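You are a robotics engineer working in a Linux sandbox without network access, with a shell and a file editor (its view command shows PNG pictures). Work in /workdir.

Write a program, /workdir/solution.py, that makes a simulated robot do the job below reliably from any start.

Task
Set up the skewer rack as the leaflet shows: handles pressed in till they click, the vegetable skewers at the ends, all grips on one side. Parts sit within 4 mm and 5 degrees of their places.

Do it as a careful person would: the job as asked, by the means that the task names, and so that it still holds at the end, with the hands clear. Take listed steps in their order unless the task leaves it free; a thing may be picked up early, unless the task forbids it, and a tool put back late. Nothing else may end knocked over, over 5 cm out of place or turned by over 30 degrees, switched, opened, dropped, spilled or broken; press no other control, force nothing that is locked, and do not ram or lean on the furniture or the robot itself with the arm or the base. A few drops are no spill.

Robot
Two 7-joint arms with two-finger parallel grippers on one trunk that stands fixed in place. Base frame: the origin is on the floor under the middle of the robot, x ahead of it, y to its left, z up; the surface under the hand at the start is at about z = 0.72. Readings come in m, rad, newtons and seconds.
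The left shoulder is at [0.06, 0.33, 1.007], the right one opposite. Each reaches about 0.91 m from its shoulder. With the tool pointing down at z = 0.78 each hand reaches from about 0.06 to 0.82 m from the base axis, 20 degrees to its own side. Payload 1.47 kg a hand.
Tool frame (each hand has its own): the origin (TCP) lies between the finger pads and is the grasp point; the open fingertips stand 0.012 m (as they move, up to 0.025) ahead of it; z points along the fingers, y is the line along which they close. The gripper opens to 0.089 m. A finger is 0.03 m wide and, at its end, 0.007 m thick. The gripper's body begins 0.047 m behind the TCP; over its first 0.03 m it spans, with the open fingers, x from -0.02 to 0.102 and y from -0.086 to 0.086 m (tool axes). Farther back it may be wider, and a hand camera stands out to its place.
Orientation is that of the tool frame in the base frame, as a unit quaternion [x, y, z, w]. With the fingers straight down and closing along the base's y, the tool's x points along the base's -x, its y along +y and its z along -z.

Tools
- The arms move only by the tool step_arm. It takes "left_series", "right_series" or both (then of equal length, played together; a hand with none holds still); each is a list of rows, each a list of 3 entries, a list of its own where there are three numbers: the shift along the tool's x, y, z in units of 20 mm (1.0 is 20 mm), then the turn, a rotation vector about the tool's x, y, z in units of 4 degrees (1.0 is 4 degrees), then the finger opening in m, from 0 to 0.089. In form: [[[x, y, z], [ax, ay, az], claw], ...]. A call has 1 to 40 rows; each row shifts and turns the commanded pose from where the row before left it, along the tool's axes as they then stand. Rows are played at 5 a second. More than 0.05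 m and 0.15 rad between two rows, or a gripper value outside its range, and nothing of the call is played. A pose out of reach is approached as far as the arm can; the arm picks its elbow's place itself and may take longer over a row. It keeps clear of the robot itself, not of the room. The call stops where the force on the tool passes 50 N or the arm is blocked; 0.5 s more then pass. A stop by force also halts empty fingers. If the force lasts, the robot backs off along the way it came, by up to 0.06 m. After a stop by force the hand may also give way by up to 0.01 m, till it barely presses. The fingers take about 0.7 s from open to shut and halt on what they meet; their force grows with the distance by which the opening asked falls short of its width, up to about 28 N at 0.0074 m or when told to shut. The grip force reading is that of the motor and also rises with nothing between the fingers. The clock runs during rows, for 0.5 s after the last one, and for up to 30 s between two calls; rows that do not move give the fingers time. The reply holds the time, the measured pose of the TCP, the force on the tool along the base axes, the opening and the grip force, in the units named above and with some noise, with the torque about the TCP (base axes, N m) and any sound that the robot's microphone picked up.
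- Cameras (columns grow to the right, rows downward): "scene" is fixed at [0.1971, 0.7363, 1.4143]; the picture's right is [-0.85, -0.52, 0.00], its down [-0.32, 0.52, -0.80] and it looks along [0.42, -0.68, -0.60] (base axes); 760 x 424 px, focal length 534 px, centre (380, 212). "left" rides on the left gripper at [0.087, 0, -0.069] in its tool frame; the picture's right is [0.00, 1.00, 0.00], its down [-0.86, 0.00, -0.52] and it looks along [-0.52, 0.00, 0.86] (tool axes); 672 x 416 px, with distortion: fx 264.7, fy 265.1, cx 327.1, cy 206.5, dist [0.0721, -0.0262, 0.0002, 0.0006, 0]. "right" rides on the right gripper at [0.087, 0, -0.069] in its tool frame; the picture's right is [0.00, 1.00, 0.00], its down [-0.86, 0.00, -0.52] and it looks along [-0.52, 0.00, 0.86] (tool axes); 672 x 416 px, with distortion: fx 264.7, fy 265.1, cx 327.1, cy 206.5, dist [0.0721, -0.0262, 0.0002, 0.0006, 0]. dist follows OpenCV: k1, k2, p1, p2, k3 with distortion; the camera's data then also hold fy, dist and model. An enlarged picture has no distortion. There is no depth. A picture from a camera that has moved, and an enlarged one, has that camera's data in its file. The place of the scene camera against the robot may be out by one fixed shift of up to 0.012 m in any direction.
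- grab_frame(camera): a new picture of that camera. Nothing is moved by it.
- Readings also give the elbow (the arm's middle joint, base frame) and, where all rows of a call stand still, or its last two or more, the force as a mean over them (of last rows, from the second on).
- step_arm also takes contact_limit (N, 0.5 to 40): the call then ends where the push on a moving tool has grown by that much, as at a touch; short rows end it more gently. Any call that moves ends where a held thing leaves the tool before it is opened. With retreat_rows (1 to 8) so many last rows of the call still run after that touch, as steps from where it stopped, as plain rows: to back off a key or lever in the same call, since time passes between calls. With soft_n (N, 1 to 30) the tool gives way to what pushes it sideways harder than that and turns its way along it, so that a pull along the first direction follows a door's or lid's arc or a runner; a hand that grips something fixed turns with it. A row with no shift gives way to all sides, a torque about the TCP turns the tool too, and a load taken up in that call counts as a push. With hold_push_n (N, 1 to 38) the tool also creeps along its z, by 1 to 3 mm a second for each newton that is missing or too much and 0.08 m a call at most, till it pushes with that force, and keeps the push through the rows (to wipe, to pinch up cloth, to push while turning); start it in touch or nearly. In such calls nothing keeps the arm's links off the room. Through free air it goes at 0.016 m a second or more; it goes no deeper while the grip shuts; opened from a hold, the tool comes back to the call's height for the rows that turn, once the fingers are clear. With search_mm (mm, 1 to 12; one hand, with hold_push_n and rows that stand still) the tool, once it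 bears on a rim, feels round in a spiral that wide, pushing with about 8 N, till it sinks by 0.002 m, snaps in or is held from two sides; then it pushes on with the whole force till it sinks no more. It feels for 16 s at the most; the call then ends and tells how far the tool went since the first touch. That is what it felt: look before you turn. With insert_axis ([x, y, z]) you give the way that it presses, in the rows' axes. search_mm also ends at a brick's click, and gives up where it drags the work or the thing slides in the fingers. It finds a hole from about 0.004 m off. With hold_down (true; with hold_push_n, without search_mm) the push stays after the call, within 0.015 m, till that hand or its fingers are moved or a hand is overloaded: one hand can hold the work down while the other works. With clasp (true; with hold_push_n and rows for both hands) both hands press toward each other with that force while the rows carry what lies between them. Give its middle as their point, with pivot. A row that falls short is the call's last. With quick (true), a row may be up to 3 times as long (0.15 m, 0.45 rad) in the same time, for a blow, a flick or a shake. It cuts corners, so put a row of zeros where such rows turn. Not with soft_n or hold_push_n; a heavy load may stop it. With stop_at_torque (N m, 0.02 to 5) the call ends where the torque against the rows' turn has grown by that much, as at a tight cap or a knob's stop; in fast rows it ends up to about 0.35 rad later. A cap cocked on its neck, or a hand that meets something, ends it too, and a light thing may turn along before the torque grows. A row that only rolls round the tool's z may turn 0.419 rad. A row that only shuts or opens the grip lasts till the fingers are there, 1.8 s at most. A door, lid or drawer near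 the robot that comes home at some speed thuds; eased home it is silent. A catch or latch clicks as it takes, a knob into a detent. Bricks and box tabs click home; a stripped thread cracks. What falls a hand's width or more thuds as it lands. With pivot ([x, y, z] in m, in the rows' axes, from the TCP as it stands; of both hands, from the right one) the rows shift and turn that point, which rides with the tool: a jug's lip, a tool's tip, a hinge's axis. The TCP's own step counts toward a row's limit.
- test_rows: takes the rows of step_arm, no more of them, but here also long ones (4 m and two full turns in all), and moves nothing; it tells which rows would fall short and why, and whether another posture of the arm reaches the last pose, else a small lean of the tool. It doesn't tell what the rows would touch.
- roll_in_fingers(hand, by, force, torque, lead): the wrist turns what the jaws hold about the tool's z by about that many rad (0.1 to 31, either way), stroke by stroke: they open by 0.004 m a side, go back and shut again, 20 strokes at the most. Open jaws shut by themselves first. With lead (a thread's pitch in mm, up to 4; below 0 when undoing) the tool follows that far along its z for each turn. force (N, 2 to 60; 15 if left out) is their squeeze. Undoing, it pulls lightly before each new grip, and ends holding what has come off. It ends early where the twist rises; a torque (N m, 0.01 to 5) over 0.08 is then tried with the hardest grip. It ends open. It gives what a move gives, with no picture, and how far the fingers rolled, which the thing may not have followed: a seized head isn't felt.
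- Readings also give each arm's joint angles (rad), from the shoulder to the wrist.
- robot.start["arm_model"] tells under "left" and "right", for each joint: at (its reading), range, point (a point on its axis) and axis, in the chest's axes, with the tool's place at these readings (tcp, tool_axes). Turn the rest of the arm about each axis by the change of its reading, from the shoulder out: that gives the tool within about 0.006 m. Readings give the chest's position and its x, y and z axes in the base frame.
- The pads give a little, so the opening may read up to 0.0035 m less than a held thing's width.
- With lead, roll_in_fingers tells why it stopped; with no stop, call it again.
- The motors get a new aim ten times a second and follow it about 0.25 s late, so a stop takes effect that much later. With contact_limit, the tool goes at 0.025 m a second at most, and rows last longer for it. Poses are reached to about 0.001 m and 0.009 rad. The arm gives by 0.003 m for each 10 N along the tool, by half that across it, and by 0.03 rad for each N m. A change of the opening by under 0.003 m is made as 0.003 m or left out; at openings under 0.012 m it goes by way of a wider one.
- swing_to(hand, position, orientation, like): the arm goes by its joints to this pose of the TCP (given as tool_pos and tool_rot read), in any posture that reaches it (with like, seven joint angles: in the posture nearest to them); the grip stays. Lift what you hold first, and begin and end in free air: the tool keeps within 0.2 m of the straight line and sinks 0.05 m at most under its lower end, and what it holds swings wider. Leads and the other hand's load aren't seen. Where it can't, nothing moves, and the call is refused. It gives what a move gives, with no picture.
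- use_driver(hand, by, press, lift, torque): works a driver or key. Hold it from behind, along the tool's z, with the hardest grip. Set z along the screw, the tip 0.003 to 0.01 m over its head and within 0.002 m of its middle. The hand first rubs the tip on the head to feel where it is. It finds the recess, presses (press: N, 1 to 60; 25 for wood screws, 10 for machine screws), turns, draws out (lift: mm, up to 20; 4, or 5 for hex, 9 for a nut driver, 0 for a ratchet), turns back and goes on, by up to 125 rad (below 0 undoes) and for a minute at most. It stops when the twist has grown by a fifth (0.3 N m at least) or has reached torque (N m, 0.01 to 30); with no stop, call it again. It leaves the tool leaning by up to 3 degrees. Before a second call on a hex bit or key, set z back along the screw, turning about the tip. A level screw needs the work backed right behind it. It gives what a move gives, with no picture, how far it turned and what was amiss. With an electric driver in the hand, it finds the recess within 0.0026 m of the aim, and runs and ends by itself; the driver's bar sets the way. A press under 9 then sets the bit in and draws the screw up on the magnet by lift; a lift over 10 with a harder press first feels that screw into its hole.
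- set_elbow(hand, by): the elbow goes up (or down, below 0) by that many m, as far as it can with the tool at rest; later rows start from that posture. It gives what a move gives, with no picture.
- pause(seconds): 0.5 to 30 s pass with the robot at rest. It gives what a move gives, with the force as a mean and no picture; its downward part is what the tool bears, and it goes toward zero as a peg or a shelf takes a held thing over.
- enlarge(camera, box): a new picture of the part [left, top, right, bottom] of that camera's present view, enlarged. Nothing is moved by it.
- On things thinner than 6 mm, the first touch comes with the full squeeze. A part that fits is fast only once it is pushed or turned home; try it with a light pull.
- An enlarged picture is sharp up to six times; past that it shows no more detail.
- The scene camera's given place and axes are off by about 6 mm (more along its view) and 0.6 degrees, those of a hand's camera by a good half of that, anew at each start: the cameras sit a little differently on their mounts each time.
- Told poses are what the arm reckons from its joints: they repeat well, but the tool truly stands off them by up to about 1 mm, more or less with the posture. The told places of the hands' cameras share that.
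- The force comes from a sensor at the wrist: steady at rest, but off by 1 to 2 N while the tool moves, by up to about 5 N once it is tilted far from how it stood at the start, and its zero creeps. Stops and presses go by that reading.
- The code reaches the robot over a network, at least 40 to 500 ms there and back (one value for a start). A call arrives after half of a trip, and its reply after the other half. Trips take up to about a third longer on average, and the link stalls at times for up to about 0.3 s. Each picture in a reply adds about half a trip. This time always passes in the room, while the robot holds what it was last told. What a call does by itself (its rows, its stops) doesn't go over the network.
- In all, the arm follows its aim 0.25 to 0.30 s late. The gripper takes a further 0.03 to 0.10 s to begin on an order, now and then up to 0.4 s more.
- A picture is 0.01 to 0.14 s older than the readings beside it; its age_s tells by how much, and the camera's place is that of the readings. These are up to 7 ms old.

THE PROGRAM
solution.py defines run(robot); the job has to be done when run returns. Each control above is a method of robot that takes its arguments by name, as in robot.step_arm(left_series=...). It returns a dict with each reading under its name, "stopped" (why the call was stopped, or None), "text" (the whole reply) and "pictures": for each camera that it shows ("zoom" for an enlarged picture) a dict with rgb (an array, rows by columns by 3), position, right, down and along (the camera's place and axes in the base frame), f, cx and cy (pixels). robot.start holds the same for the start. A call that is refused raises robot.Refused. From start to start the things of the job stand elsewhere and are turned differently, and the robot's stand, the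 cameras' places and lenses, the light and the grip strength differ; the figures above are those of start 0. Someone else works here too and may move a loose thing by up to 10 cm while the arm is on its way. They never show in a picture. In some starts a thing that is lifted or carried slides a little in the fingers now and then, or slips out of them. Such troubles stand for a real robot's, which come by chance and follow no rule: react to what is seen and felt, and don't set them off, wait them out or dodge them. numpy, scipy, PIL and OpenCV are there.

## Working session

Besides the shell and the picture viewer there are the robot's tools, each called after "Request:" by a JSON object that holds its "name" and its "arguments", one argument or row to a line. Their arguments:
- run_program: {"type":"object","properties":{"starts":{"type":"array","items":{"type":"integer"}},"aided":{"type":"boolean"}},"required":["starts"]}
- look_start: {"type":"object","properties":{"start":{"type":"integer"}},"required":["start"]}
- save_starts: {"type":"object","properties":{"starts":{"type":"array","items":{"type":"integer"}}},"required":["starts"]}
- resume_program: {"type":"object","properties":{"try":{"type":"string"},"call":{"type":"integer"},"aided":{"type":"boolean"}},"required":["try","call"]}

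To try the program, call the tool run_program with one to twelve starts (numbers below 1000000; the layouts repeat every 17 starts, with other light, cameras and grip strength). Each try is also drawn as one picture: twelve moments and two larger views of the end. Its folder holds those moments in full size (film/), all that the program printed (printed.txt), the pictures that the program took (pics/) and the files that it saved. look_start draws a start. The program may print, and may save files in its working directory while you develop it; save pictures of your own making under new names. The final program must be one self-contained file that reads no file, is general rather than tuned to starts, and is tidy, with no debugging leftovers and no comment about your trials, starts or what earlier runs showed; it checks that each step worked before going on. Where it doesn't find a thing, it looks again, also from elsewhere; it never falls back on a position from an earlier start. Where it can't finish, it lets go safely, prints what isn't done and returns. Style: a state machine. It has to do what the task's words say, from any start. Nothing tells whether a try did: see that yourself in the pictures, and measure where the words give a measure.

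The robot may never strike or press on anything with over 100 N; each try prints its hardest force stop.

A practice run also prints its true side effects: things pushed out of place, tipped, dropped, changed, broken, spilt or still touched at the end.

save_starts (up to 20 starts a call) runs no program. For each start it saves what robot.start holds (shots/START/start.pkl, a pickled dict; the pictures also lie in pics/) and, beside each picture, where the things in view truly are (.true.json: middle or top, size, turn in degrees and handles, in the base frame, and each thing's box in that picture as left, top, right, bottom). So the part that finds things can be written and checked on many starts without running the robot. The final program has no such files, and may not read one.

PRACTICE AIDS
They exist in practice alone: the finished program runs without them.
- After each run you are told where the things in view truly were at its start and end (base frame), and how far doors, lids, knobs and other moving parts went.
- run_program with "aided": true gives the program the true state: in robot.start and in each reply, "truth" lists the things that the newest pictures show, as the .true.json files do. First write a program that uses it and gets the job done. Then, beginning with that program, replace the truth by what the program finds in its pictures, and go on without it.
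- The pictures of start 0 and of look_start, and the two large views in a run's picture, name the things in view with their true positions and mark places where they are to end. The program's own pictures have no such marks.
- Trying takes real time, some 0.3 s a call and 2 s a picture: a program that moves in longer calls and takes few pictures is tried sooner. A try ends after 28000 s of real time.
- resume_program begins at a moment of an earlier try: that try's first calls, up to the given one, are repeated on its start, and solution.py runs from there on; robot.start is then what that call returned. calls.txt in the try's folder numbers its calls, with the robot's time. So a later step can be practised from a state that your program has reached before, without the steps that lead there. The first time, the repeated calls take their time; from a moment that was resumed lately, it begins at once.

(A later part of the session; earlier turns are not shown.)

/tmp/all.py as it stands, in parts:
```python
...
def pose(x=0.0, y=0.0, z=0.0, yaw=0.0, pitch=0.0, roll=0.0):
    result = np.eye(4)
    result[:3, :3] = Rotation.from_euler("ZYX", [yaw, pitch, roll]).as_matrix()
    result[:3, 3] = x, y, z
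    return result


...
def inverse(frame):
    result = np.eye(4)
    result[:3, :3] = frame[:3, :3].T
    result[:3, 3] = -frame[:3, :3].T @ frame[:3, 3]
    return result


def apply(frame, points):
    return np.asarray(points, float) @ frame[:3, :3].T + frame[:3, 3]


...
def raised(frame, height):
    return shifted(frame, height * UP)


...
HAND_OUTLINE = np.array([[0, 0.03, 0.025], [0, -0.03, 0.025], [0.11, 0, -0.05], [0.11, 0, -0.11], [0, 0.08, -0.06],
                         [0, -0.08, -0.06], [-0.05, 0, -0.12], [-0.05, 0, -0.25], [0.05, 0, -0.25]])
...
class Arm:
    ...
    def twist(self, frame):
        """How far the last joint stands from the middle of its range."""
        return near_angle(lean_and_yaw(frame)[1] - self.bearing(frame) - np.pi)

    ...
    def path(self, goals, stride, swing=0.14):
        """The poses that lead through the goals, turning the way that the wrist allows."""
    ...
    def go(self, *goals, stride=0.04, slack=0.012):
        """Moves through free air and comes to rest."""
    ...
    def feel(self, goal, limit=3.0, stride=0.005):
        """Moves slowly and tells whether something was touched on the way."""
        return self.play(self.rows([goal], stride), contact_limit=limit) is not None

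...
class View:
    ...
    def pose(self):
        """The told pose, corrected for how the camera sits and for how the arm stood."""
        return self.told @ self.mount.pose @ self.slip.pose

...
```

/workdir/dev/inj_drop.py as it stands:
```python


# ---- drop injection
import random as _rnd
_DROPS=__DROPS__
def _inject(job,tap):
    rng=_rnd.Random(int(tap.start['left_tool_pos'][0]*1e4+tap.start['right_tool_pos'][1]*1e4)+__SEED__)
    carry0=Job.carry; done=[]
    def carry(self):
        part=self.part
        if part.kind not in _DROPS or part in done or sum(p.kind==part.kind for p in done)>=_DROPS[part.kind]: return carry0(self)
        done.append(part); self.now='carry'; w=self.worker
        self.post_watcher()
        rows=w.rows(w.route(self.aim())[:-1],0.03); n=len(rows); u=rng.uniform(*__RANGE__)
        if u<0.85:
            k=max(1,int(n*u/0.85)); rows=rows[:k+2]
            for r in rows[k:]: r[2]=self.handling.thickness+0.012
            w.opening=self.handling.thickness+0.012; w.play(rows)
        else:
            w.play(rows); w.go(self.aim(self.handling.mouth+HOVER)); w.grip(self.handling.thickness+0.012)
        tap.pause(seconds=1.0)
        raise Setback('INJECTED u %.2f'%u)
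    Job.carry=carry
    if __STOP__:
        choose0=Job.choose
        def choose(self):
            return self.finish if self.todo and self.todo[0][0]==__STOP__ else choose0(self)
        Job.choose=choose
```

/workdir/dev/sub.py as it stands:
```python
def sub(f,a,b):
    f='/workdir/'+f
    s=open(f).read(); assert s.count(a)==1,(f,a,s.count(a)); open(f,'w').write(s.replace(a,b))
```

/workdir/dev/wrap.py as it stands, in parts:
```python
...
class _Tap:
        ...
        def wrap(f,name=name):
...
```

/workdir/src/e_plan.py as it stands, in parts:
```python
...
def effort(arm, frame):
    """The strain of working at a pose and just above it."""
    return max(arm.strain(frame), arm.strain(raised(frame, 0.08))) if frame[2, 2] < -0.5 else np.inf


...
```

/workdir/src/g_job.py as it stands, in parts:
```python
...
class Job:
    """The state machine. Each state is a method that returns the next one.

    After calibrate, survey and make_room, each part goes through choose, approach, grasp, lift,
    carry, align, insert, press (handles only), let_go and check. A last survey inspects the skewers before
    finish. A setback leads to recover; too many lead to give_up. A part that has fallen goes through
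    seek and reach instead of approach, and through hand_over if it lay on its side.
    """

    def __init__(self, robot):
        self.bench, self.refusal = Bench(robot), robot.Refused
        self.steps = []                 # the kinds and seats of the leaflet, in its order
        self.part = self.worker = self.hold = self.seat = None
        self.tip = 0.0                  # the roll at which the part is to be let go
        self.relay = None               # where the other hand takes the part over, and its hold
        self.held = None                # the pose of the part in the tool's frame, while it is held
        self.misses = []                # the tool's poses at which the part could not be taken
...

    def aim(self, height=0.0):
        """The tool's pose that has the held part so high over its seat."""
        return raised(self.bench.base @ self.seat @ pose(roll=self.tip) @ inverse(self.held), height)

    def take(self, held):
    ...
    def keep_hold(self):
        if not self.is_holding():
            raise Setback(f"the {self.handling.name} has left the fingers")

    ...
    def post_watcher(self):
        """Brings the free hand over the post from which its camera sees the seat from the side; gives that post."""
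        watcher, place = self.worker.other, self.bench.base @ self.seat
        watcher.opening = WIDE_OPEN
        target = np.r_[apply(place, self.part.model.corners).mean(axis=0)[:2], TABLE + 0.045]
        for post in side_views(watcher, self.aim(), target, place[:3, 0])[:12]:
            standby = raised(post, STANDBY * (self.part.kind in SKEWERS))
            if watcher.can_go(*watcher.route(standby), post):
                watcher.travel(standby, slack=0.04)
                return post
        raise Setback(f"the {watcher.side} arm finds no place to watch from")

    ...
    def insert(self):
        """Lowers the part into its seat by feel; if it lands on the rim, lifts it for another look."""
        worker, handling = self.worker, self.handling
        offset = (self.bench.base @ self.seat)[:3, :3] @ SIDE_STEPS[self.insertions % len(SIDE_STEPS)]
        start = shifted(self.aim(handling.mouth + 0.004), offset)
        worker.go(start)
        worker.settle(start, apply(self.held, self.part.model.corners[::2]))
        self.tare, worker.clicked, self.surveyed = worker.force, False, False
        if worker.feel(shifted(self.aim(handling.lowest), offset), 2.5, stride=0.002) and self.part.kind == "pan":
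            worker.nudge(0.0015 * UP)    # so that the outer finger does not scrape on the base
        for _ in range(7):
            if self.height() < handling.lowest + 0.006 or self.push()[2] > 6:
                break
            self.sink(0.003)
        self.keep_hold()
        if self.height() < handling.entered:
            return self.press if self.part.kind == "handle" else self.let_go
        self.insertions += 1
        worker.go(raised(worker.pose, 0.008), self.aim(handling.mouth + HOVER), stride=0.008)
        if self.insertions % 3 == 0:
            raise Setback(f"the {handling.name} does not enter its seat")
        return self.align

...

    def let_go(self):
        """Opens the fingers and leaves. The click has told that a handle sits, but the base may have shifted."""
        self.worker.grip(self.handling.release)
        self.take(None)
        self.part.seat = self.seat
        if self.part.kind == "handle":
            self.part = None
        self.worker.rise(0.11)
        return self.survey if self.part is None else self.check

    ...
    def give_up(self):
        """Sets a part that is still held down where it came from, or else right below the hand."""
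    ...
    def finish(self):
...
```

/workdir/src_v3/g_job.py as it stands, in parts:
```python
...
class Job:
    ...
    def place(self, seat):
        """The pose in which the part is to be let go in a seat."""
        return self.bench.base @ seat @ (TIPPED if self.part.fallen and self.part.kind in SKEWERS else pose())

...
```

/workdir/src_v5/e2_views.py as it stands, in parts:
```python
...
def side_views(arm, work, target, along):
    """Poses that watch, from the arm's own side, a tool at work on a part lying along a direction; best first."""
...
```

```bash
cd /workdir && cat src/e2_views.py src/b_arm.py && cat dev/inj_close.py && cat build.sh && cat dev/sub.py
```

```text
# ------------------------------------------------------------------------------ where to look from

CAMERA_PLACE = np.array([0.087, 0.0, -0.069])    # in the tool's frame
CAMERA_AXES = np.array([[0, 1, 0], [-0.856, 0, -0.517], [-0.517, 0, 0.856]]).T
SIGHT_ANGLES = np.array([22, 36, 50]) * DEG      # from the tool's z, across what the fingers leave free


def sighted(orientation, target, distance, angle=SIGHT_ANGLES[0]):
    """The tool's pose, turned as given, from which its camera has the target in clear sight."""
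    frame, sight = orientation.copy(), np.array([-np.sin(angle), 0.0, np.cos(angle)])
    frame[:3, 3] = target - orientation[:3, :3] @ (CAMERA_PLACE + distance * sight)
    return frame


def view_from_above(arm, target, distance, twist, lean=0.0):
    """A pose that looks down on the target, leaning outward as asked or as the reach needs."""
    span = target - arm.shoulder
    bearing = np.arctan2(span[1], span[0])
    across = np.array([np.sin(bearing), -np.cos(bearing), 0.0])
    for angle in sorted(np.arange(0, 56, 5) * DEG, key=lambda angle: abs(angle - lean)):
        frame = sighted(tool_pose(target, across * angle, bearing + np.pi + twist), target, distance)
        if arm.strain(frame) < 0.6:
            return frame
    raise Setback(f"the {arm.side} arm cannot look at that place")


def side_views(arm, work, target, along):
    """Poses that watch, from the arm's own side, a tool at work on a part lying along a direction; best first."""
    worker, found = apply(work, HAND_OUTLINE), []
    azimuths, spins = arm.sign * np.arange(40, 170, 10) * DEG, np.arange(-80, 100, 20) * DEG
    for azimuth, elevation, spin, angle in itertools.product(azimuths, (40 * DEG, 48 * DEG), spins, SIGHT_ANGLES):
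        orientation = pose(yaw=azimuth + np.pi, pitch=elevation, roll=spin) @ pose(pitch=angle + np.pi / 2)
        end_on = abs(np.cos(azimuth) * along[0] + np.sin(azimuth) * along[1])
        for distance in (0.30, 0.35, 0.40):
            frame = sighted(orientation, target, distance, angle)
            outline = apply(frame, HAND_OUTLINE)
            wrist = frame[:3, 3] - WRIST_BEHIND * frame[:3, 2]
            room = np.linalg.norm(outline[:, None, :2] - worker[None, :, :2], axis=2).min()
            if (outline[:, 2].min() < CLEAR_HEIGHT + 0.015 or outline[:, 0].max() > 0.8 or room < 0.08
                    or arm.sign * wrist[1] < 0.15 or arm.stretch(frame) < 0.28):
                continue
            way = length(frame[:3, 3] - arm.pose[:3, 3]) + 0.1 * abs(arm.twist(frame) - arm.twist(arm.pose))
            blindness = 3 * end_on ** 4 + 0.3 * abs(np.sin(spin)) + 0.5 * angle + 5 * distance
            found.append((blindness + arm.strain(frame) + way, frame))
    return [frame for cost, frame in sorted(found, key=lambda entry: entry[0]) if np.isfinite(cost)]
# ----------------------------------------------------------------------------------------- arms

POINTING_DOWN = np.diag([-1.0, 1.0, -1.0])
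WIDE_OPEN = 0.089
FINGERTIP = 0.025        # ahead of the TCP
PAD_HALF_WIDTH = 0.015
WRIST_BEHIND = 0.2467    # the wrist lies this far behind the TCP ...
WRIST_ASIDE = 0.076      # ... and this far toward the shoulder
UPPER_ARM, FOREARM = 0.2975, 0.351
FULL_STRETCH = 0.638     # from shoulder to wrist
LEAST_BEND = 0.3         # a straighter wrist may flip over and jam
WRIST_TURN = 148 * DEG   # either way from the middle of its range
CLEAR_HEIGHT = TABLE + 0.108
HAND_OUTLINE = np.array([[0, 0.03, 0.025], [0, -0.03, 0.025], [0.11, 0, -0.05], [0.11, 0, -0.11], [0, 0.08, -0.06],
                         [0, -0.08, -0.06], [-0.05, 0, -0.12], [-0.05, 0, -0.25], [0.05, 0, -0.25]])


def lean_and_yaw(frame):
    """Splits a tool's orientation into a lean from the vertical and a turn about it."""
    axis = np.cross(-UP, frame[:3, 2])
    lean = unit(axis) * np.arctan2(length(axis), -frame[2, 2])
    return lean, heading(Rotation.from_rotvec(-lean).as_matrix() @ frame[:3, :3] @ POINTING_DOWN)


def tool_pose(position, lean, yaw):
    result = step(np.r_[position, lean]) @ pose(yaw=yaw)
    result[:3, :3] = result[:3, :3] @ POINTING_DOWN
    return result


class Arm:
    """One arm: its latest readings, what it can reach, and its moves."""

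    def __init__(self, robot, side):
        self.robot, self.side = robot, side
        self.sign = 1 if side == "left" else -1
        self.shoulder = np.array([0.06, 0.33 * self.sign, 1.007])
        self.read(robot.start)
        self.opening = min(self.width, WIDE_OPEN)
        self.clicked = False
        self.cargo = []      # points around what it holds, in the tool's frame
        self.other = None

    def read(self, reply):
        self.pose = np.eye(4)
        self.pose[:3, :3] = Rotation.from_quat(reply[f"{self.side}_tool_rot"]).as_matrix()
        self.pose[:3, 3] = reply[f"{self.side}_tool_pos"]
        self.width = reply[f"{self.side}_width"]
        self.force = np.array(reply.get(f"{self.side}_mean force", reply[f"{self.side}_wrist_force"]))
        bend, self.wrist_angle = reply[f"{self.side}_joint angles"][5:]
        self.flipped = bend < 0

    def bearing(self, frame):
        """The direction from the shoulder to the wrist, seen from above."""
        span = frame[:3, 3] - WRIST_BEHIND * frame[:3, 2] - self.shoulder
        return np.arctan2(span[1], span[0])

    def span(self, frame):
        """The vector from the shoulder to the wrist."""
        axis = frame[:3, 2]
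        span = frame[:3, 3] - WRIST_BEHIND * axis - self.shoulder
        return span - WRIST_ASIDE * unit(span - axis * (span @ axis))

    def stretch(self, frame):
        return length(self.span(frame))

    def bend(self, frame):
        """How far the tool points down from the line of the forearm, with the elbow up."""
        stretch, ahead, axis = self.stretch(frame), unit(self.span(frame)), frame[:3, 2]
        slope = np.arccos(min(1.0, (stretch ** 2 + FOREARM ** 2 - UPPER_ARM ** 2) / (2 * stretch * FOREARM)))
        return np.arctan2(axis @ unit(ahead * ahead[2] - UP), axis @ ahead) - slope

    def twist(self, frame):
        """How far the last joint stands from the middle of its range."""
        return near_angle(lean_and_yaw(frame)[1] - self.bearing(frame) - np.pi)

    def strain(self, frame):
        """Nothing for a comfortable pose, 1 at a limit of the arm and endless beyond."""
        stretch = self.stretch(frame)
        if not 0.22 < stretch < FULL_STRETCH:
            return np.inf
        margins = np.array([(FULL_STRETCH - stretch) / 0.04, (WRIST_TURN - abs(self.twist(frame))) / 0.6,
                            (self.bend(frame) - LEAST_BEND) / 0.35])
        return np.sum(np.maximum(1 - margins, 0) ** 2) if margins.min() > 0 else np.inf

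    def path(self, goals, stride, swing=0.14):
        """The poses that lead through the goals, turning the way that the wrist allows."""
        poses = [self.pose]
        lean, yaw = lean_and_yaw(self.pose)
        yaw = near_angle(yaw, self.bearing(self.pose) + np.pi + self.sign * self.wrist_angle)
        for goal in goals:
            goal_lean, goal_yaw = lean_and_yaw(goal)
            slight = abs(near_angle(goal_yaw - yaw)) < 20 * DEG
            goal_yaw = near_angle(goal_yaw, yaw if slight else self.bearing(goal) + np.pi)
            start = np.r_[poses[-1][:3, 3], lean, yaw]
            change = np.r_[goal[:3, 3], goal_lean, goal_yaw] - start
            count = int(np.ceil(max(length(change[:3]) / stride, (length(change[3:6]) + abs(change[6])) / swing, 1)))
            shares = np.r_[0.4, np.ones(count - 1), 0.6] if count > 2 else np.ones(count)
            for done in np.cumsum(shares) / shares.sum():
                point = start + change * done
                poses.append(tool_pose(point[:3], point[3:6], point[6]))
            lean, yaw = goal_lean, goal_yaw
        return poses

    def rows(self, goals, stride, swing=0.14):
        moves = [between(*pair) for pair in itertools.pairwise(self.path(goals, stride, swing))]
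        return [[(move[:3] / 0.02).tolist(), (move[3:] / (4 * DEG)).tolist(), self.opening] for move in moves]

    def route(self, goal):
        """The goals that take the hand and its cargo over everything on the table."""
        outline = np.vstack([HAND_OUTLINE, *self.cargo])
        droop = max(frame[2, 3] - apply(frame, outline)[:, 2].min() for frame in self.path([goal], 0.2, 0.3))
        height = CLEAR_HEIGHT + droop
        above = [raised(frame, height - frame[2, 3]) for frame in (self.pose, goal) if frame[2, 3] < height - 0.004]
        return above + [goal]

    def still(self, count):
        return [[[0.0] * 3, [0.0] * 3, self.opening]] * count

    def play(self, rows, **options):
        """Plays the rows and returns why they were stopped, or None."""
        for first in range(0, len(rows), 40):
            reply = self.robot.step_arm(**{f"{self.side}_series": rows[first:first + 40]}, **options)
            self.read(reply)
            self.other.read(reply)
            self.clicked |= any(word in str(reply.get("heard", "")) for word in ("snap", "click"))
            if reply["stopped"]:
                return reply["stopped"]
        return None

    def can_go(self, *goals):
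        """Asks the robot whether the arm gets through the goals."""
        rows = self.rows(goals, stride=0.25, swing=0.6)
        try:
            return "every row is in reach" in self.robot.test_rows(**{f"{self.side}_series": rows[:40]})["text"]
        except self.robot.Refused:
            return False

    def go(self, *goals, stride=0.04, slack=0.012):
        """Moves through free air and comes to rest."""
        for remaining in (goals, goals[-1:]):
            stopped = self.play(self.rows(remaining, stride) + self.still(1))
            if stopped:
                raise Setback(f"the {self.side} arm stopped: {stopped}")
            if length(self.pose[:3, 3] - goals[-1][:3, 3]) < slack:
                return
        raise Setback(f"the {self.side} arm fell short of {goals[-1][:3, 3].round(3)}")

    def travel(self, goal, **options):
        self.go(*self.route(goal), **options)

    def rise(self, height):
        """Backs out slowly along the fingers and goes up, drawing in as far as the reach needs."""
        clear, goal = self.pose @ pose(z=-0.03), raised(self.pose, height)
        while self.stretch(goal) > FULL_STRETCH - 0.01:
            goal = shifted(goal, 0.005 * unit((self.shoulder - goal[:3, 3]) * (1, 1, 0)))
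        self.go(clear, stride=0.008, slack=0.04)
        self.go(goal, slack=0.04)

    def swing(self, goal):
        """Goes up and then, by its joints, to a pose, in a posture like the one that it started in."""
        self.play(self.rows([raised(self.pose, max(0.0, CLEAR_HEIGHT + 0.1 - self.pose[2, 3]))], 0.04))
        self.read(self.robot.swing_to(hand=self.side, position=goal[:3, 3].tolist(),
                                      orientation=Rotation.from_matrix(goal[:3, :3]).as_quat().tolist(),
                                      like=[float(angle) for angle in self.robot.start[f"{self.side}_joint angles"]]))

    def settle(self, goal, points):
        """Trims the pose till the points, which ride with the tool, are right above where they should be."""
        for _ in range(3):
            if np.linalg.norm((apply(self.pose, points) - apply(goal, points))[:, :2], axis=1).max() < 0.0007:
                return
            self.go(self.pose @ step(0.7 * between(self.pose, goal)))

    def feel(self, goal, limit=3.0, stride=0.005):
        """Moves slowly and tells whether something was touched on the way."""
        return self.play(self.rows([goal], stride), contact_limit=limit) is not None

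    def nudge(self, offset, stride=0.004):
        """Shifts the arm's aim, whatever is in the way, and waits for a steady reading of the force."""
        stopped = self.play(self.rows([shifted(self.pose, offset)], stride) + self.still(2))
        if stopped:
            raise Setback(f"the {self.side} arm stopped: {stopped}")

    def grip(self, opening):
        self.opening = opening
        self.play(self.still(1))


# ---- close-neighbour / on-edge injection
def _inject(job,tap):
    carry0=Job.carry; done={}; plan0=Job.plan; grasp0=Job.grasp
    k=int(tap.start['left_tool_pos'][0]*1e4+tap.start['right_tool_pos'][1]*1e4)%2
    todo=__PLAN__[k]
    def fr(t): return pose(*t['centre'],near_angle(2*(t['yaw']*DEG+np.pi/2))/2)@pose(-0.091)
    def plan(self):
        plan0(self)
        if self.tip: print('     TIP',round(self.tip/DEG),self.worker.side)
    Job.plan=plan
    def carry(self):
        part=self.part; n=6-len(self.todo)
        if part.kind not in SKEWERS or n in done or not todo[n]: return carry0(self)
        done[n]=1; self.now='carry'; w=self.worker; what=todo[n]
        T=[fr(t) for t in [e for e in tap.log if e['tag']=='approach'][-2]['truth'] if t['name'].endswith(('lamb skewer','vegetable skewer')) and t['centre'][2]<0.76]
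        T.sort(key=lambda F:length(F[:3,3]-part.pose[:3,3]))
        if what=='edge':
            goal=min((raised(part.pose,0.012)@pose(roll=r*DEG)@inverse(self.held) for r in (-58,58)),key=w.strain)
            if not np.isfinite(w.strain(goal)): print('    INJ no reach'); return carry0(self)
            w.go(raised(w.pose,0.04),raised(goal,0.06)); w.go(goal,slack=0.03); w.grip(0.023); self.take(None); w.rise(0.11)
            part.fallen=True; part.lost=apply(part.pose,part.model.middle); print('    INJ edge'); return self.choose
        if len(T)<2: print('    INJ alone'); return carry0(self)
        side=np.sign(between(T[1],T[0])[1]); d=what/1000
        P=part.pose@inverse(T[0])@T[1]@pose(x=-0.004,y=side*d,yaw=side*max(0,np.arctan((0.0245-d)/0.049)))
        w.go(raised(P@inverse(self.held),0.03)); w.go(raised(P@inverse(self.held),0.002),stride=0.006); w.grip(0.0145); self.take(None); w.rise(0.11)
        part.pose=P; print('    INJ close',what); job.keep=part
        return self.approach
    Job.carry=carry
    def grasp(self):
        if self.part.kind in SKEWERS:
            T=[fr(t) for t in tap.log[-2]['truth'] if t['name'].endswith(('lamb skewer','vegetable skewer')) and t['centre'][2]<0.76]
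            T.sort(key=lambda F:length(F[:3,3]-self.part.pose[:3,3]))
            if len(T)>1: print('     neighbour',between(T[0],T[1])[[0,1]]*1e3,'misses',len(self.misses))
        return grasp0(self)
    grasp.__name__='grasp'; carry.__name__='carry'; Job.grasp=grasp
#!/bin/sh
cd /workdir
cat src/a_geom.py src/b_arm.py src/c_dims.py src/d1_view.py src/d2_fit.py src/e_plan.py src/e2_views.py src/f_bench.py src/g_job.py > /tmp/all.py
python - "$1" <<'P'
import re,sys
s=open('/tmp/all.py').read()
s=re.sub(r'\n+(# -{20})',r'\n\n\n\1',s)
if sys.argv[1]=='dev': s+=open('dev/wrap.py').read()
open('solution.py','w').write(s); compile(s,'solution.py','exec'); print(s.count('\n'),'lines')
P
def sub(f,a,b):
    f='/workdir/'+f
    s=open(f).read(); assert s.count(a)==1,(f,a,s.count(a)); open(f,'w').write(s.replace(a,b))
```

```bash
cd /workdir && diff -r src_v5 src; cat dev/wrap.py; cat dev/mkdrop.sh; cat dev/judge.py; head -20 dev/end027.txt
```

```text
diff -r src_v5/e_plan.py src/e_plan.py
57,58c57,58
<     """Poses in the air at which a part leans toward the arm that is to take it over."""
<     return [pose(0.46, 0, TABLE + 0.19, yaw * DEG, 0, giver.sign * 45 * DEG) @ pose(yaw=flip)
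---
>     """Poses in the air at which a part leans toward the arm that is to take it over, as (cost, pose)."""
>     return [(0, pose(0.46, 0, TABLE + 0.19, yaw * DEG, 0, giver.sign * 45 * DEG) @ pose(yaw=flip))
102,103c102,108
< def crowding(hand, frame, obstacles):
<     """A cost for how many points of the obstacles, and of the table, lie within the hand at a pose."""
---
> def obstacles(bodies):
>     """Points all through the bodies."""
>     return np.vstack([np.zeros((0, 3))] + [apply(body.pose, body.model.filling()) for body in bodies])
> 
> 
> def crowding(hand, frame, around):
>     """A cost for how many of the points around, and how much of the table, lie within the hand at a pose."""
105c110
<     return 2 * np.sqrt(Body(hand, frame).contains(obstacles, 0.001).sum()) + 1000 * max(0.0, TABLE - lowest)
---
>     return 2 * np.sqrt(Body(hand, frame).contains(around, 0.001).sum()) + 1000 * max(0.0, TABLE - lowest)
111c116
<     It shuns the tool's poses at which the part has been missed before.
---
>     Ways and places come with their own costs. It shuns the tool's poses at which the part has been missed.
119,120c124,125
<             for place in places:
<                 strain = effort(arm, place @ hold) + 0.1 * abs(arm.twist(place @ hold) - arm.twist(grasp))
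---
>             for further, place in places:
>                 strain = further + effort(arm, place @ hold) + 0.1 * abs(arm.twist(place @ hold) - arm.twist(grasp))
diff -r src_v5/g_job.py src/g_job.py
32c32,34
< TIPPED = 28 * DEG        # a skewer that has fallen is let go at this roll, so that its blade tips flat
---
> # A skewer that has fallen may lie on its blade's edge. Let go halfway between flat and on edge, it tips flat.
> TIPS = ((0, -45 * DEG), (0, 45 * DEG), (1, -39 * DEG), (1, 39 * DEG), (4.5, 0.0))    # cost and roll
> ASIDES = (0.0, -0.006, 0.006)    # of the open fingers, so that one fits between two skewers that lie close
186,190c188,190
<         endings = list(itertools.product(seats, (TIPPED, -TIPPED) if rolled else (0.0,)))
<         places = [bench.base @ seat @ pose(roll=tip) for seat, tip in endings]
<         bodies = bench.fixtures(part) + bench.loose(part)
<         around = np.vstack([apply(body.pose, body.model.filling()) for body in bodies])
<         beside_seat = np.vstack([around[:0]] + [body.points() for body in bench.rack()])
---
>         endings = list(itertools.product(seats, TIPS if rolled else [(0, 0.0)]))
>         places = [(cost, bench.base @ seat @ pose(roll=tip)) for seat, (cost, tip) in endings]
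>         around, beside_seat = obstacles(bench.fixtures(part) + bench.loose(part)), obstacles(bench.rack())
201c201
<                                                 meeting_places(arm), around, around[:0], self.misses)
---
>                                                 meeting_places(arm), around, obstacles([]), self.misses)
209c209
<         self.seat, self.tip = next(ending for ending, each in zip(endings, places) if each is place)
---
>         self.seat, (_, self.tip) = next(ending for ending, (_, each) in zip(endings, places) if each is place)
275a276,280
>         """Takes the part; a skewer with the fingers where they have most room, and elsewhere after a miss."""
>         frames = [self.part.pose @ pose(y=aside) for aside in (ASIDES if self.part.kind in SKEWERS else (0.0,))]
>         hand, around = hand_model(self.handling.opening, with_camera=False), obstacles(self.bench.loose(self.part))
>         frames.sort(key=lambda frame: crowding(hand, frame @ self.hold, around))
>         frame = frames[len(self.misses) % len(frames)]
278c283
<         self.take(self.close_on(self.worker, self.part.pose, self.hold, self.handling))
---
>         self.take(self.close_on(self.worker, frame, self.hold, self.handling))


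# ---- development wrapper
import pickle, time, traceback, sys, contextlib, os
cv2.setNumThreads(1)
np.set_printoptions(precision=1, suppress=True, linewidth=220)
_NAMES={'base':'rack base','pan':'drip pan','rail':'notched rail','handle':'rack handle','lamb':'lamb skewer','vegetable':'vegetable skewer','holder':'rail holder'}
_C={'base':[0,0,.011],'pan':[0,0,.013],'rail':[0,0,.03],'handle':[0,0,.038],'lamb':[.091,0,0],'vegetable':[.091,0,0],'holder':[0,0,.01]}
class _Tap:
    def __init__(s,r): s._r=r; s.start=r.start; s.Refused=r.Refused; s.calls=[]; s.t=0; s.truth=[]; s.rep=None
    def __getattr__(s,n):
        def f(**k):
            rep=getattr(s._r,n)(**k); s.rep=rep; s.t=rep.get('t',s.t); s.calls.append((n,k,{a:b for a,b in rep.items() if a not in('pictures','truth')}))
            if rep.get('heard') and rep['heard']!='snap': print('      heard',rep['heard'],'t',s.t)
            if rep.get('stopped') and 'as was asked' not in rep['stopped']: print('      STOPPED',rep['stopped'],'t',s.t,'call',len(s.calls),[rep[a+'_tool_pos'] for a in('left','right') if a+'_series' in k])
            return rep
        return f
def _off(tap,kind,P,truth=None):
    c=[(length(apply(P,_C[kind])-t['centre']),i,t) for i,t in enumerate(tap.truth if truth is None else truth) if _NAMES[kind] in t['name']]
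    if not c: return 'no truth'
    t=min(c)[2]; y=t['yaw']*DEG+(np.pi/2 if kind in('handle','lamb','vegetable') else 0)
    return 'err %s yaw %.1f tilt %.1f/%s'%((apply(P,_C[kind])-t['centre'])@P[:3,:3]*1e3,np.degrees(near_angle(2*(heading(P)-y))/2),np.degrees(np.arccos(min(1,P[2,2]))),t['tilt'])
def _judge(tap,job):
    if 'truth' not in tap.start or job.bench.base is None: return
    seen={}
    for arm in job.bench.arms:
        try: job.bench.look_down(arm,job.bench.base[:3,3],0.36,0.0); seen.update({(t['name'],tuple(t['centre'])):t for t in tap.truth})
        except Exception as e: print('judge',e)
        job.bench.park(arm)
    T=list(seen.values()); b=[t for t in T if 'rack base' in t['name']][0]; y=heading(job.bench.base); yt=y+near_angle(2*(b['yaw']*DEG-y))/2
    B=pose(*b['centre'][:2],TABLE,np.clip(y,yt-0.5*DEG,yt+0.5*DEG)); out=[]; ok=True
    for kind,seats in job.steps:
        P=B@seats[0]; c=[(length(apply(P,_C[kind])-t['centre']),i,t) for i,t in enumerate(T) if _NAMES[kind] in t['name']]
        if not c: out.append(kind[0]+'?'); ok=False; continue
        d,_,t=min(c); a=np.degrees(near_angle(2*(t['yaw']*DEG+(np.pi/2 if kind in('handle','lamb','vegetable') else 0)-heading(P)))/2)
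        ok&=d<0.004 and np.hypot(a,t['tilt'])<5
        out.append('%s%.1f'%(kind[0],d*1e3 if kind not in SKEWERS else np.copysign(d*1e3,(t['centre']-apply(P,_C[kind]))@P[:3,0]))+('/%.0f/%d'%(a,t['tilt']) if abs(a)>1.6 or t['tilt']>1 else ''))
    print('JUDGE','ok' if ok else 'BAD',' '.join(out))
def run(robot):
    g=globals(); tap=_Tap(robot); log=tap.log=[]; scores=[]
    look0=Bench.look; refine0=refine; measure0=Job.measure; track0=Bench.track; search0=Bench.search; survey0=Bench.survey; sits0=Job.sits
    def look(self,arm,points=None):
        v=look0(self,arm,points); rep=tap.rep; tap.truth=rep.get('truth',[]); P=job.part
        log.append(dict(tag=job.now,side=arm.side,tint=self.tints[arm],cam={k:x for k,x in rep['pictures']['zoom'].items() if k!='rgb'},tools={a.side:(a.pose.copy(),a.width) for a in self.arms},truth=tap.truth,base=self.base,holder=self.holder,
            mounts={a.side:m.pose for a,m in self.mounts.items()},parts=[(p.kind,p.pose,p.slot,p.seat) for p in self.parts],kind=P and P.kind,part=P and P.pose,held=job.held,seat=job.seat,last_seen=P and P.lost,worker=job.worker and job.worker.side,t=tap.t,call=len(tap.calls)))
        return v
    recover0=Job.recover
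    def recover1(self):
        if self.held is not None and not self.is_holding() and 'truth' in robot.start:
            tap.pause(seconds=1.0); seen={}
            for cam in ('left','right','scene'):
                rep=tap.grab_frame(camera=cam); log.append(dict(tag='drop',side=cam,cam={k:x for k,x in rep['pictures'][cam].items() if k!='rgb'},truth=rep['truth'],tools={a.side:(a.pose.copy(),a.width) for a in self.bench.arms}))
                for t in rep['truth']:
                    if _NAMES[self.part.kind] in t['name']: seen[tuple(t['centre'])]=t
            print('    DROP',self.part.kind,'from',np.round(self.part.pose[:3,3],3).tolist(),'tool',self.worker.pose[:3,3].round(3).tolist(),[(t['centre'],t['yaw'],t['tilt']) for t in seen.values()])
        return recover0(self)
    Job.recover=recover1
    def refine1(*a,**k): r=refine0(*a,**k); scores.append(round(float(r[1]),2)); return r
    def track(self,view,kind,*a,**k):
        scores.clear(); P=track0(self,view,kind,*a,**k); print('    #%d track'%(len(log)-1),kind,scores,'NONE' if P is None else _off(tap,kind,P)); return P
    def search(self,kind,*a,**k):
        scores.clear()
        try: r=search0(self,kind,*a,**k)
        except Setback: print('    #%d search'%(len(log)-1),kind,scores,'NONE'); raise
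        print('    #%d search'%(len(log)-1),kind,scores,[_off(tap,kind,P) for P in r] or 'NONE'); return r
    fingers0=Bench.adjust_camera
    def fingers(self,arm):
        scores.clear(); fingers0(self,arm); print('    fingers',arm.side,scores,between(np.eye(4),self.mounts[arm].pose)[:3]*1e3,'tint',self.tints[arm]*100)
    Bench.adjust_camera=fingers
    def survey(self,arms):
        v=survey0(self,arms); print('    surveyed',_off(tap,'base',self.base),'slips',[round(length(x.slip.departure()/POSTURE_DOUBT),1) for x in v],'sup %.2f'%support(v,Body(MODELS['base'],self.base),self.rack())); return v
    likeliest0=likeliest
    def likeliest1(*a):
        t0=time.process_time(); b,s=likeliest0(*a); k=job.part.kind; print('    #%d likeliest %.2f'%(len(log)-3,s),_off(tap,k,b.pose,sum((e['truth'] for e in log[-3:]),[])),'cpu %.0f'%time.process_time()); log[-1]['found']=b.pose; return b,s
    g['likeliest']=likeliest1
    def sits(self,kind,seat,body):
        r=sits0(self,kind,seat,body)
        if self.now=='survey': print('    sits',kind,r,scores[-1:],between(self.bench.base@seat,body.pose)*np.r_[[1e3]*3,[1/DEG]*3],_off(tap,kind,body.pose))
        return r
    def measure(self,part):
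        s=measure0(self,part); tr=log[-1]['truth']+log[-2]['truth']
        print('    #%d measure %.2f moved'%(len(log)-2,s),part.departure()*np.r_[[1e3]*3,[1/DEG]*3],_off(tap,self.part.kind,part.pose,tr),'| base',_off(tap,'base',self.bench.base,tr)[:30]); return s
    Bench.look=look; g['refine']=refine1; Job.measure=measure; Bench.track=track; Bench.search=search; Bench.survey=survey; Job.sits=sits
    for name in 'seek reach hand_over calibrate choose survey make_room approach grasp lift carry align insert press let_go check recover give_up finish'.split()+[n for n in g.get('_MORE',[])]:
        def wrap(f,name=name):
            def state(self):
                self.now=name
                if name not in('choose','align','let_go','check','carry','lift'): print('%s%s t=%.0f call %d'%('' if name in('approach','seek','survey','make_room','finish','recover','give_up') else '  ',name,tap.t,len(tap.calls)),self.part.kind if name in('approach','seek') else '')
                r=f(self); w=self.worker
                if name=='approach' and r.__name__=='grasp': print('    ',w.side,'hold pitch/roll',np.degrees(np.arcsin(self.hold[:2,2])),_off(tap,self.part.kind,self.part.pose))
                if name=='reach': print('    ',w.side,'relay',bool(self.relay),'hold',self.hold[:3,3]*1e3,self.hold[:3,2],'tilt %.0f'%np.degrees(np.arccos(-w.pose[2,2])))
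                if name in('grasp','hand_over'): print('     width',w.width)
                if name=='carry' and r.__name__=='survey': print('carry: base moved?')
                if name in('insert','press'): print('     height %.1f'%(self.height()*1e3),'push',self.push(),'->',r.__name__)
                return r
            state.__name__=name; return state
        setattr(Job,name,wrap(getattr(Job,name)))
    with open('out.txt','w',buffering=1) as fh, contextlib.redirect_stdout(fh):
        job=Job(tap); job.now='start'
        try:
            if '_inject' in g: _inject(job,tap)
            job.run(); job.now='judge'; _judge(tap,job)
        except Exception: traceback.print_exc(file=sys.stdout); print('CRASH',tap.calls[-1][2].get('text','')[:300])
        print('cpu %.0f'%time.process_time())
    pickle.dump(log,open('log.pkl','wb')); pickle.dump(tap.calls,open('calls.pkl','wb'))
#!/bin/sh
cd /workdir; ./build.sh dev; sed "s/__DROPS__/$1/; s/__SEED__/$2/; s/__RANGE__/$3/; s/__STOP__/$4/g" dev/inj_drop.py >> solution.py; python -c "compile(open('solution.py').read(),'s','exec')"
# rows: start: base | pan | rail rail | handle handle | veg veg | lamb x4  (x y z yaw in mm / deg)
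import sys,numpy as np
for line in open(sys.argv[1]):
    s,rest=line.split(':'); v=np.array(rest.replace('|',' ').replace(',',' ').split(),float).reshape(12,4)
    yaw=v[0,3]; h=v[4,:2]-v[5,:2]; a=np.arctan2(h[1],h[0]); a+=np.pi*np.round((np.radians(yaw)-a)/np.pi)
    a=np.clip(a,np.radians(yaw-.5),np.radians(yaw+.5)); R=np.array([[np.cos(a),-np.sin(a)],[np.sin(a),np.cos(a)]])
    L=np.c_[(v[1:,:2]-v[0,:2])@R,v[1:,2]]; side=np.sign(L[5:,1].mean())
    sg=np.sign
    T=[(0,0,741)]+[(0,71*sg(p[1]),758) for p in L[1:3]]+[(128*sg(p[0]),0,767) for p in L[3:5]]+[(85*sg(p[0]),12.5*side,778) for p in L[5:7]]
    T+=[(min((-51,-17,17,51),key=lambda n:abs(n-p[0])),12.5*side,778) for p in L[7:]]
    d=np.linalg.norm(L-T,axis=1); t=abs((v[1:,3]-yaw+90)%180-90)
    ok=d.max()<4 and t.max()<5 and len(set(T))==11 and (L[3:5,2]<=767).all()
    print(s,'ok ' if ok else 'BAD','worst %.1f mm %d deg'%(d.max(),t.max()),d.round(1))
200: 519 74 731 41|519 75 741 42|565 19 758 -139,472 127 758 -139|422 -10 767 -140,616 157 767 41|591 119 778 41,463 7 778 40|565 96 778 41,540 74 778 41,488 30 778 41,514 52 778 40
201: 633 76 731 10|633 74 741 -170|646 4 758 -170,620 146 758 -170|507 53 767 10,759 99 767 10|719 78 778 10,553 48 778 10|686 72 778 10,653 65 778 10,586 55 778 10,619 61 778 10
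202: 639 91 731 173|639 92 741 173|630 21 758 173,647 161 758 -7|512 106 767 -7,766 76 767 -7|721 69 778 -6,553 89 778 -7|586 84 778 -7,689 73 778 -7,620 80 778 -6,654 76 778 -7
203: 591 23 731 168|592 24 741 168|605 92 758 168,576 -47 758 168|465 49 767 -12,716 -4 767 -12|671 -7 778 -11,505 27 778 -12|638 -2 778 -12,604 7 778 -12,538 21 778 -12,571 13 778 -12
204: 651 22 731 -76|652 22 741 -76|582 5 758 -76,720 38 758 -76|621 146 767 -76,682 -103 767 -76|619 102 778 -76,658 -64 778 -76|626 68 778 -76,635 36 778 -76,650 -31 778 -76,642 2 778 -76
205: 502 -18 731 -155|502 -16 741 25|533 -83 758 -155,473 47 758 -155|386 -71 767 24,619 36 767 25|585 6 778 25,431 -64 778 25|554 -8 778 25,523 -22 778 25,462 -50 778 25,492 -36 778 25
206: 555 16 731 149|555 15 741 -30|591 75 758 -31,519 -45 758 149|445 81 767 -31,665 -49 767 -31|621 -39 778 -31,475 48 778 -31|591 -21 778 -31,563 -4 778 -31,505 30 778 -31,534 14 778 -31
207: 588 36 731 157|589 37 741 157|616 99 758 157,561 -30 758 157|471 86 767 -23,706 -15 767 -23|662 -6 778 -23,505 58 778 -23|630 5 778 -23,598 17 778 -23,536 44 778 -23,567 31 778 -23
208: 521 28 731 -165|522 27 741 15|504 98 758 -165,539 -39 758 -165|398 -4 767 -165,645 61 767 15|606 38 778 15,442 -5 778 15|574 29 778 15,541 21 778 14,476 4 778 14,507 12 778 15
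209: 574 20 731 173|575 21 741 173|583 90 758 173,565 -51 758 173|447 36 767 -7,701 3 767 -7|658 -4 778 -7,488 18 778 -7|623 0 778 -7,590 5 778 -7,522 14 778 -7,556 9 778 -7
210: 626 54 731 163|627 54 741 163|604 -14 758 -17,647 121 758 -17|504 92 767 -17,748 16 767 -17|702 16 778 -17,540 67 778 -18|670 26 778 -18,638 36 778 -18,573 56 778 -18,605 48 778 -17
211: 601 59 731 174|601 60 741 174|594 -11 758 174,609 131 758 174|474 73 767 -6,728 46 767 -6|684 37 778 -6,515 55 778 -6|650 40 778 -6,617 43 778 -6,549 52 778 -6,583 47 778 -6
```

```bash
cd /workdir && cp -r src src_v6 && cat > /tmp/ed.py <<'E'
import sys; sys.path.insert(0,'dev')
from sub import sub
sub('src/e_plan.py','''    Ways and places come with their own costs. It shuns the tool's poses at which the part has been missed.
''','''    Ways and places come with their own costs, and a place may be led up to by other poses of the part.
    It shuns the tool's poses at which the part has been missed.
''')
sub('src/e_plan.py','''            for further, place in places:
                strain = further + effort(arm, place @ hold) + 0.1 * abs(arm.twist(place @ hold) - arm.twist(grasp))
''','''            for further, *earlier, place in places:
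                strain = max(effort(arm, frame @ hold) for frame in [*earlier, place])
                strain += further + 0.1 * abs(arm.twist(place @ hold) - arm.twist(grasp))
''')
sub('src/e2_views.py','''def side_views(arm, work, target, along):
    """Poses that watch, from the arm's own side, a tool at work on a part lying along a direction; best first."""
    worker, found = apply(work, HAND_OUTLINE), []
''','''def side_views(arm, work, target, along):
    """Poses that watch, from the arm's own side, a tool at work on a part lying along a direction; best first."""
    worker, found = np.vstack([apply(frame, HAND_OUTLINE) for frame in work]), []
''')
sub('src/g_job.py','''    def aim(self, height=0.0):
        """The tool's pose that has the held part so high over its seat."""
        return raised(self.bench.base @ self.seat @ pose(roll=self.tip) @ inverse(self.held), height)
''','''    def aim(self, height=0.0, roll=0.0):
        """The tool's pose that has the held part so high over its seat."""
        return raised(self.bench.base @ self.seat @ pose(roll=roll) @ inverse(self.held), height)
''')
sub('src/g_job.py','''        places = [(cost, bench.base @ seat @ pose(roll=tip)) for seat, (cost, tip) in endings]
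''','''        places = [(cost, bench.base @ seat, bench.base @ seat @ pose(roll=tip)) for seat, (cost, tip) in endings]
''')
sub('src/g_job.py','''next(ending for ending, (_, each) in zip(endings, places) if each is place)''','''next(ending for ending, each in zip(endings, places) if each[-1] is place)''')
sub('src/g_job.py','''side_views(watcher, self.aim(), target, place[:3, 0])[:12]''','''side_views(watcher, [self.aim(), self.aim(roll=self.tip)], target, place[:3, 0])[:12]''')
sub('src/g_job.py','''            return self.press if self.part.kind == "handle" else self.let_go
''','''            return self.press if self.part.kind == "handle" else self.tip_over if self.tip else self.let_go
''')
sub('src/g_job.py','''    def let_go(self):
''','''    def tip_over(self):
        """Rolls a skewer about its own axis in the notches, so that it tips flat as it is let go."""
        self.worker.go(*[self.aim(0.003, roll) for roll in np.linspace(0, self.tip, 7)], stride=0.008)
        self.worker.feel(self.aim(0.001, self.tip), 2.5, stride=0.002)
        self.keep_hold()
        return self.let_go

    def let_go(self):
''')
sub('src/g_job.py','''    finish. A setback leads to recover; too many lead to give_up. A part that has fallen goes through
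    seek and reach instead of approach, and through hand_over if it lay on its side.
''','''    finish. A setback leads to recover; too many lead to give_up. A part that has fallen goes through
    seek and reach instead of approach, through hand_over if it lay on its side, and through tip_over
    if it is a skewer.
''')
sub('dev/wrap.py',"insert press let_go","insert press tip_over let_go")
E
python /tmp/ed.py && grep -n "side_views" src/*.py dev/*.py | head; cat dev/inj_drop.py; ./build.sh final; python dev/lint.py; cat dev/t4.py; ls runs | tail -12
```

```text
src/e2_views.py:27:def side_views(arm, work, target, along):
src/g_job.py:335:        for post in side_views(watcher, [self.aim(), self.aim(roll=self.tip)], target, place[:3, 0])[:12]:
dev/exp_028.py:1044:def side_views(arm, work, target, along):
dev/exp_028.py:1664:        for post in side_views(watcher, self.aim(), target, place[:3, 0])[:12]:
dev/final_027.py:1044:def side_views(arm, work, target, along):
dev/final_027.py:1664:        for post in side_views(watcher, self.aim(), target, place[:3, 0])[:12]:
dev/p2.py:10:    fs=side_views(arm,tool_pose(np.array(tg)+[0,0,.05],np.zeros(3),(np.pi if al[0] else arm.sign*-np.pi/2)),al)
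dev/post.py:10:            P=side_views(arm,place@inverse(e['held']),tg,place[:3,0]); n+=1
dev/proto.py:80:                for f in side_views(other,s.base@seat@hold,(s.base@seat)[:3,0])[:6]:


# ---- drop injection
import random as _rnd
_DROPS=__DROPS__
def _inject(job,tap):
    rng=_rnd.Random(int(tap.start['left_tool_pos'][0]*1e4+tap.start['right_tool_pos'][1]*1e4)+__SEED__)
    carry0=Job.carry; done=[]
    def carry(self):
        part=self.part
        if part.kind not in _DROPS or part in done or sum(p.kind==part.kind for p in done)>=_DROPS[part.kind]: return carry0(self)
        done.append(part); self.now='carry'; w=self.worker
        self.post_watcher()
        rows=w.rows(w.route(self.aim())[:-1],0.03); n=len(rows); u=rng.uniform(*__RANGE__)
        if u<0.85:
            k=max(1,int(n*u/0.85)); rows=rows[:k+2]
            for r in rows[k:]: r[2]=self.handling.thickness+0.012
            w.opening=self.handling.thickness+0.012; w.play(rows)
        else:
            w.play(rows); w.go(self.aim(self.handling.mouth+HOVER)); w.grip(self.handling.thickness+0.012)
        tap.pause(seconds=1.0)
        raise Setback('INJECTED u %.2f'%u)
    Job.carry=carry
    if __STOP__:
        choose0=Job.choose
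        def choose(self):
            return self.finish if self.todo and self.todo[0][0]==__STOP__ else choose0(self)
        Job.choose=choose
1850 lines
undefined set()
unused {None}
attrs never read set()
attrs never set set()
long lines [] 1850
import sys,glob; sys.path.insert(0,'/workdir/dev')
from w import *
old={}
exec(open('/workdir/dev/final_027.py').read().replace('@dataclass(frozen=True)','@dataclass(frozen=True)'),sys.modules.setdefault('old',types.ModuleType('old')).__dict__) 
O=sys.modules['old']
def job(M,e,fallen):
    b=M.Bench(types.SimpleNamespace(start=W._st)); b.base,b.holder=e['base'],e['holder']; b.parts=[M.Part(*p) for p in e['parts']]
    for a in b.arms: a.pose,a.width=e['tools'][a.side]
    j=M.Job.__new__(M.Job); j.bench=b; j.misses=[]; j.relay=None
    j.steps=[(e['kind'],[e['seat']]+([] if e['kind'] in SKEWERS else [e['seat']@pose(yaw=np.pi)]))]; j.part=[p for p in b.parts if p.kind==e['kind'] and p.seat is None and np.allclose(p.pose,e['part'])][0]; j.part.fallen=fallen
    j.plan(); return j
import w as W
for s in (67,69,71,74,75,76,78,79,80,81,82,83):
    L=load(24,s); seen=set(); out=[]; diff=[]
    for e in L:
        if e.get('tag')=='approach':
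            n=sum(p[3] is not None for p in e['parts'])
            if n in seen: continue
            seen.add(n); a,b=job(O,e,False),job(W,e,False)
            if not np.allclose(a.hold,b.hold) or not np.allclose(a.seat,b.seat): diff.append((n,e['kind'],np.degrees(np.arcsin(a.hold[:2,2])).round(),np.degrees(np.arcsin(b.hold[:2,2])).round()))
            if e['kind'] in SKEWERS:
                j=job(W,e,True); T=j.bench.base@j.seat@pose(roll=j.tip)@j.hold
                out.append('%s%+.0f/%.0f/c%.0f/e%.1f'%(j.worker.side[0],j.tip/DEG,np.degrees(np.arccos(-T[2,2])),crowding(hand_model(0.028,True),T,obstacles(j.bench.rack())),effort(j.worker,T)))
    print(s,*out,diff,flush=True)
027_start210
027_start211
028_start67
028_start71
028_start74
028_start79
029_start67
029_start71
029_start74
029_start76
029_start78
029_start80
```

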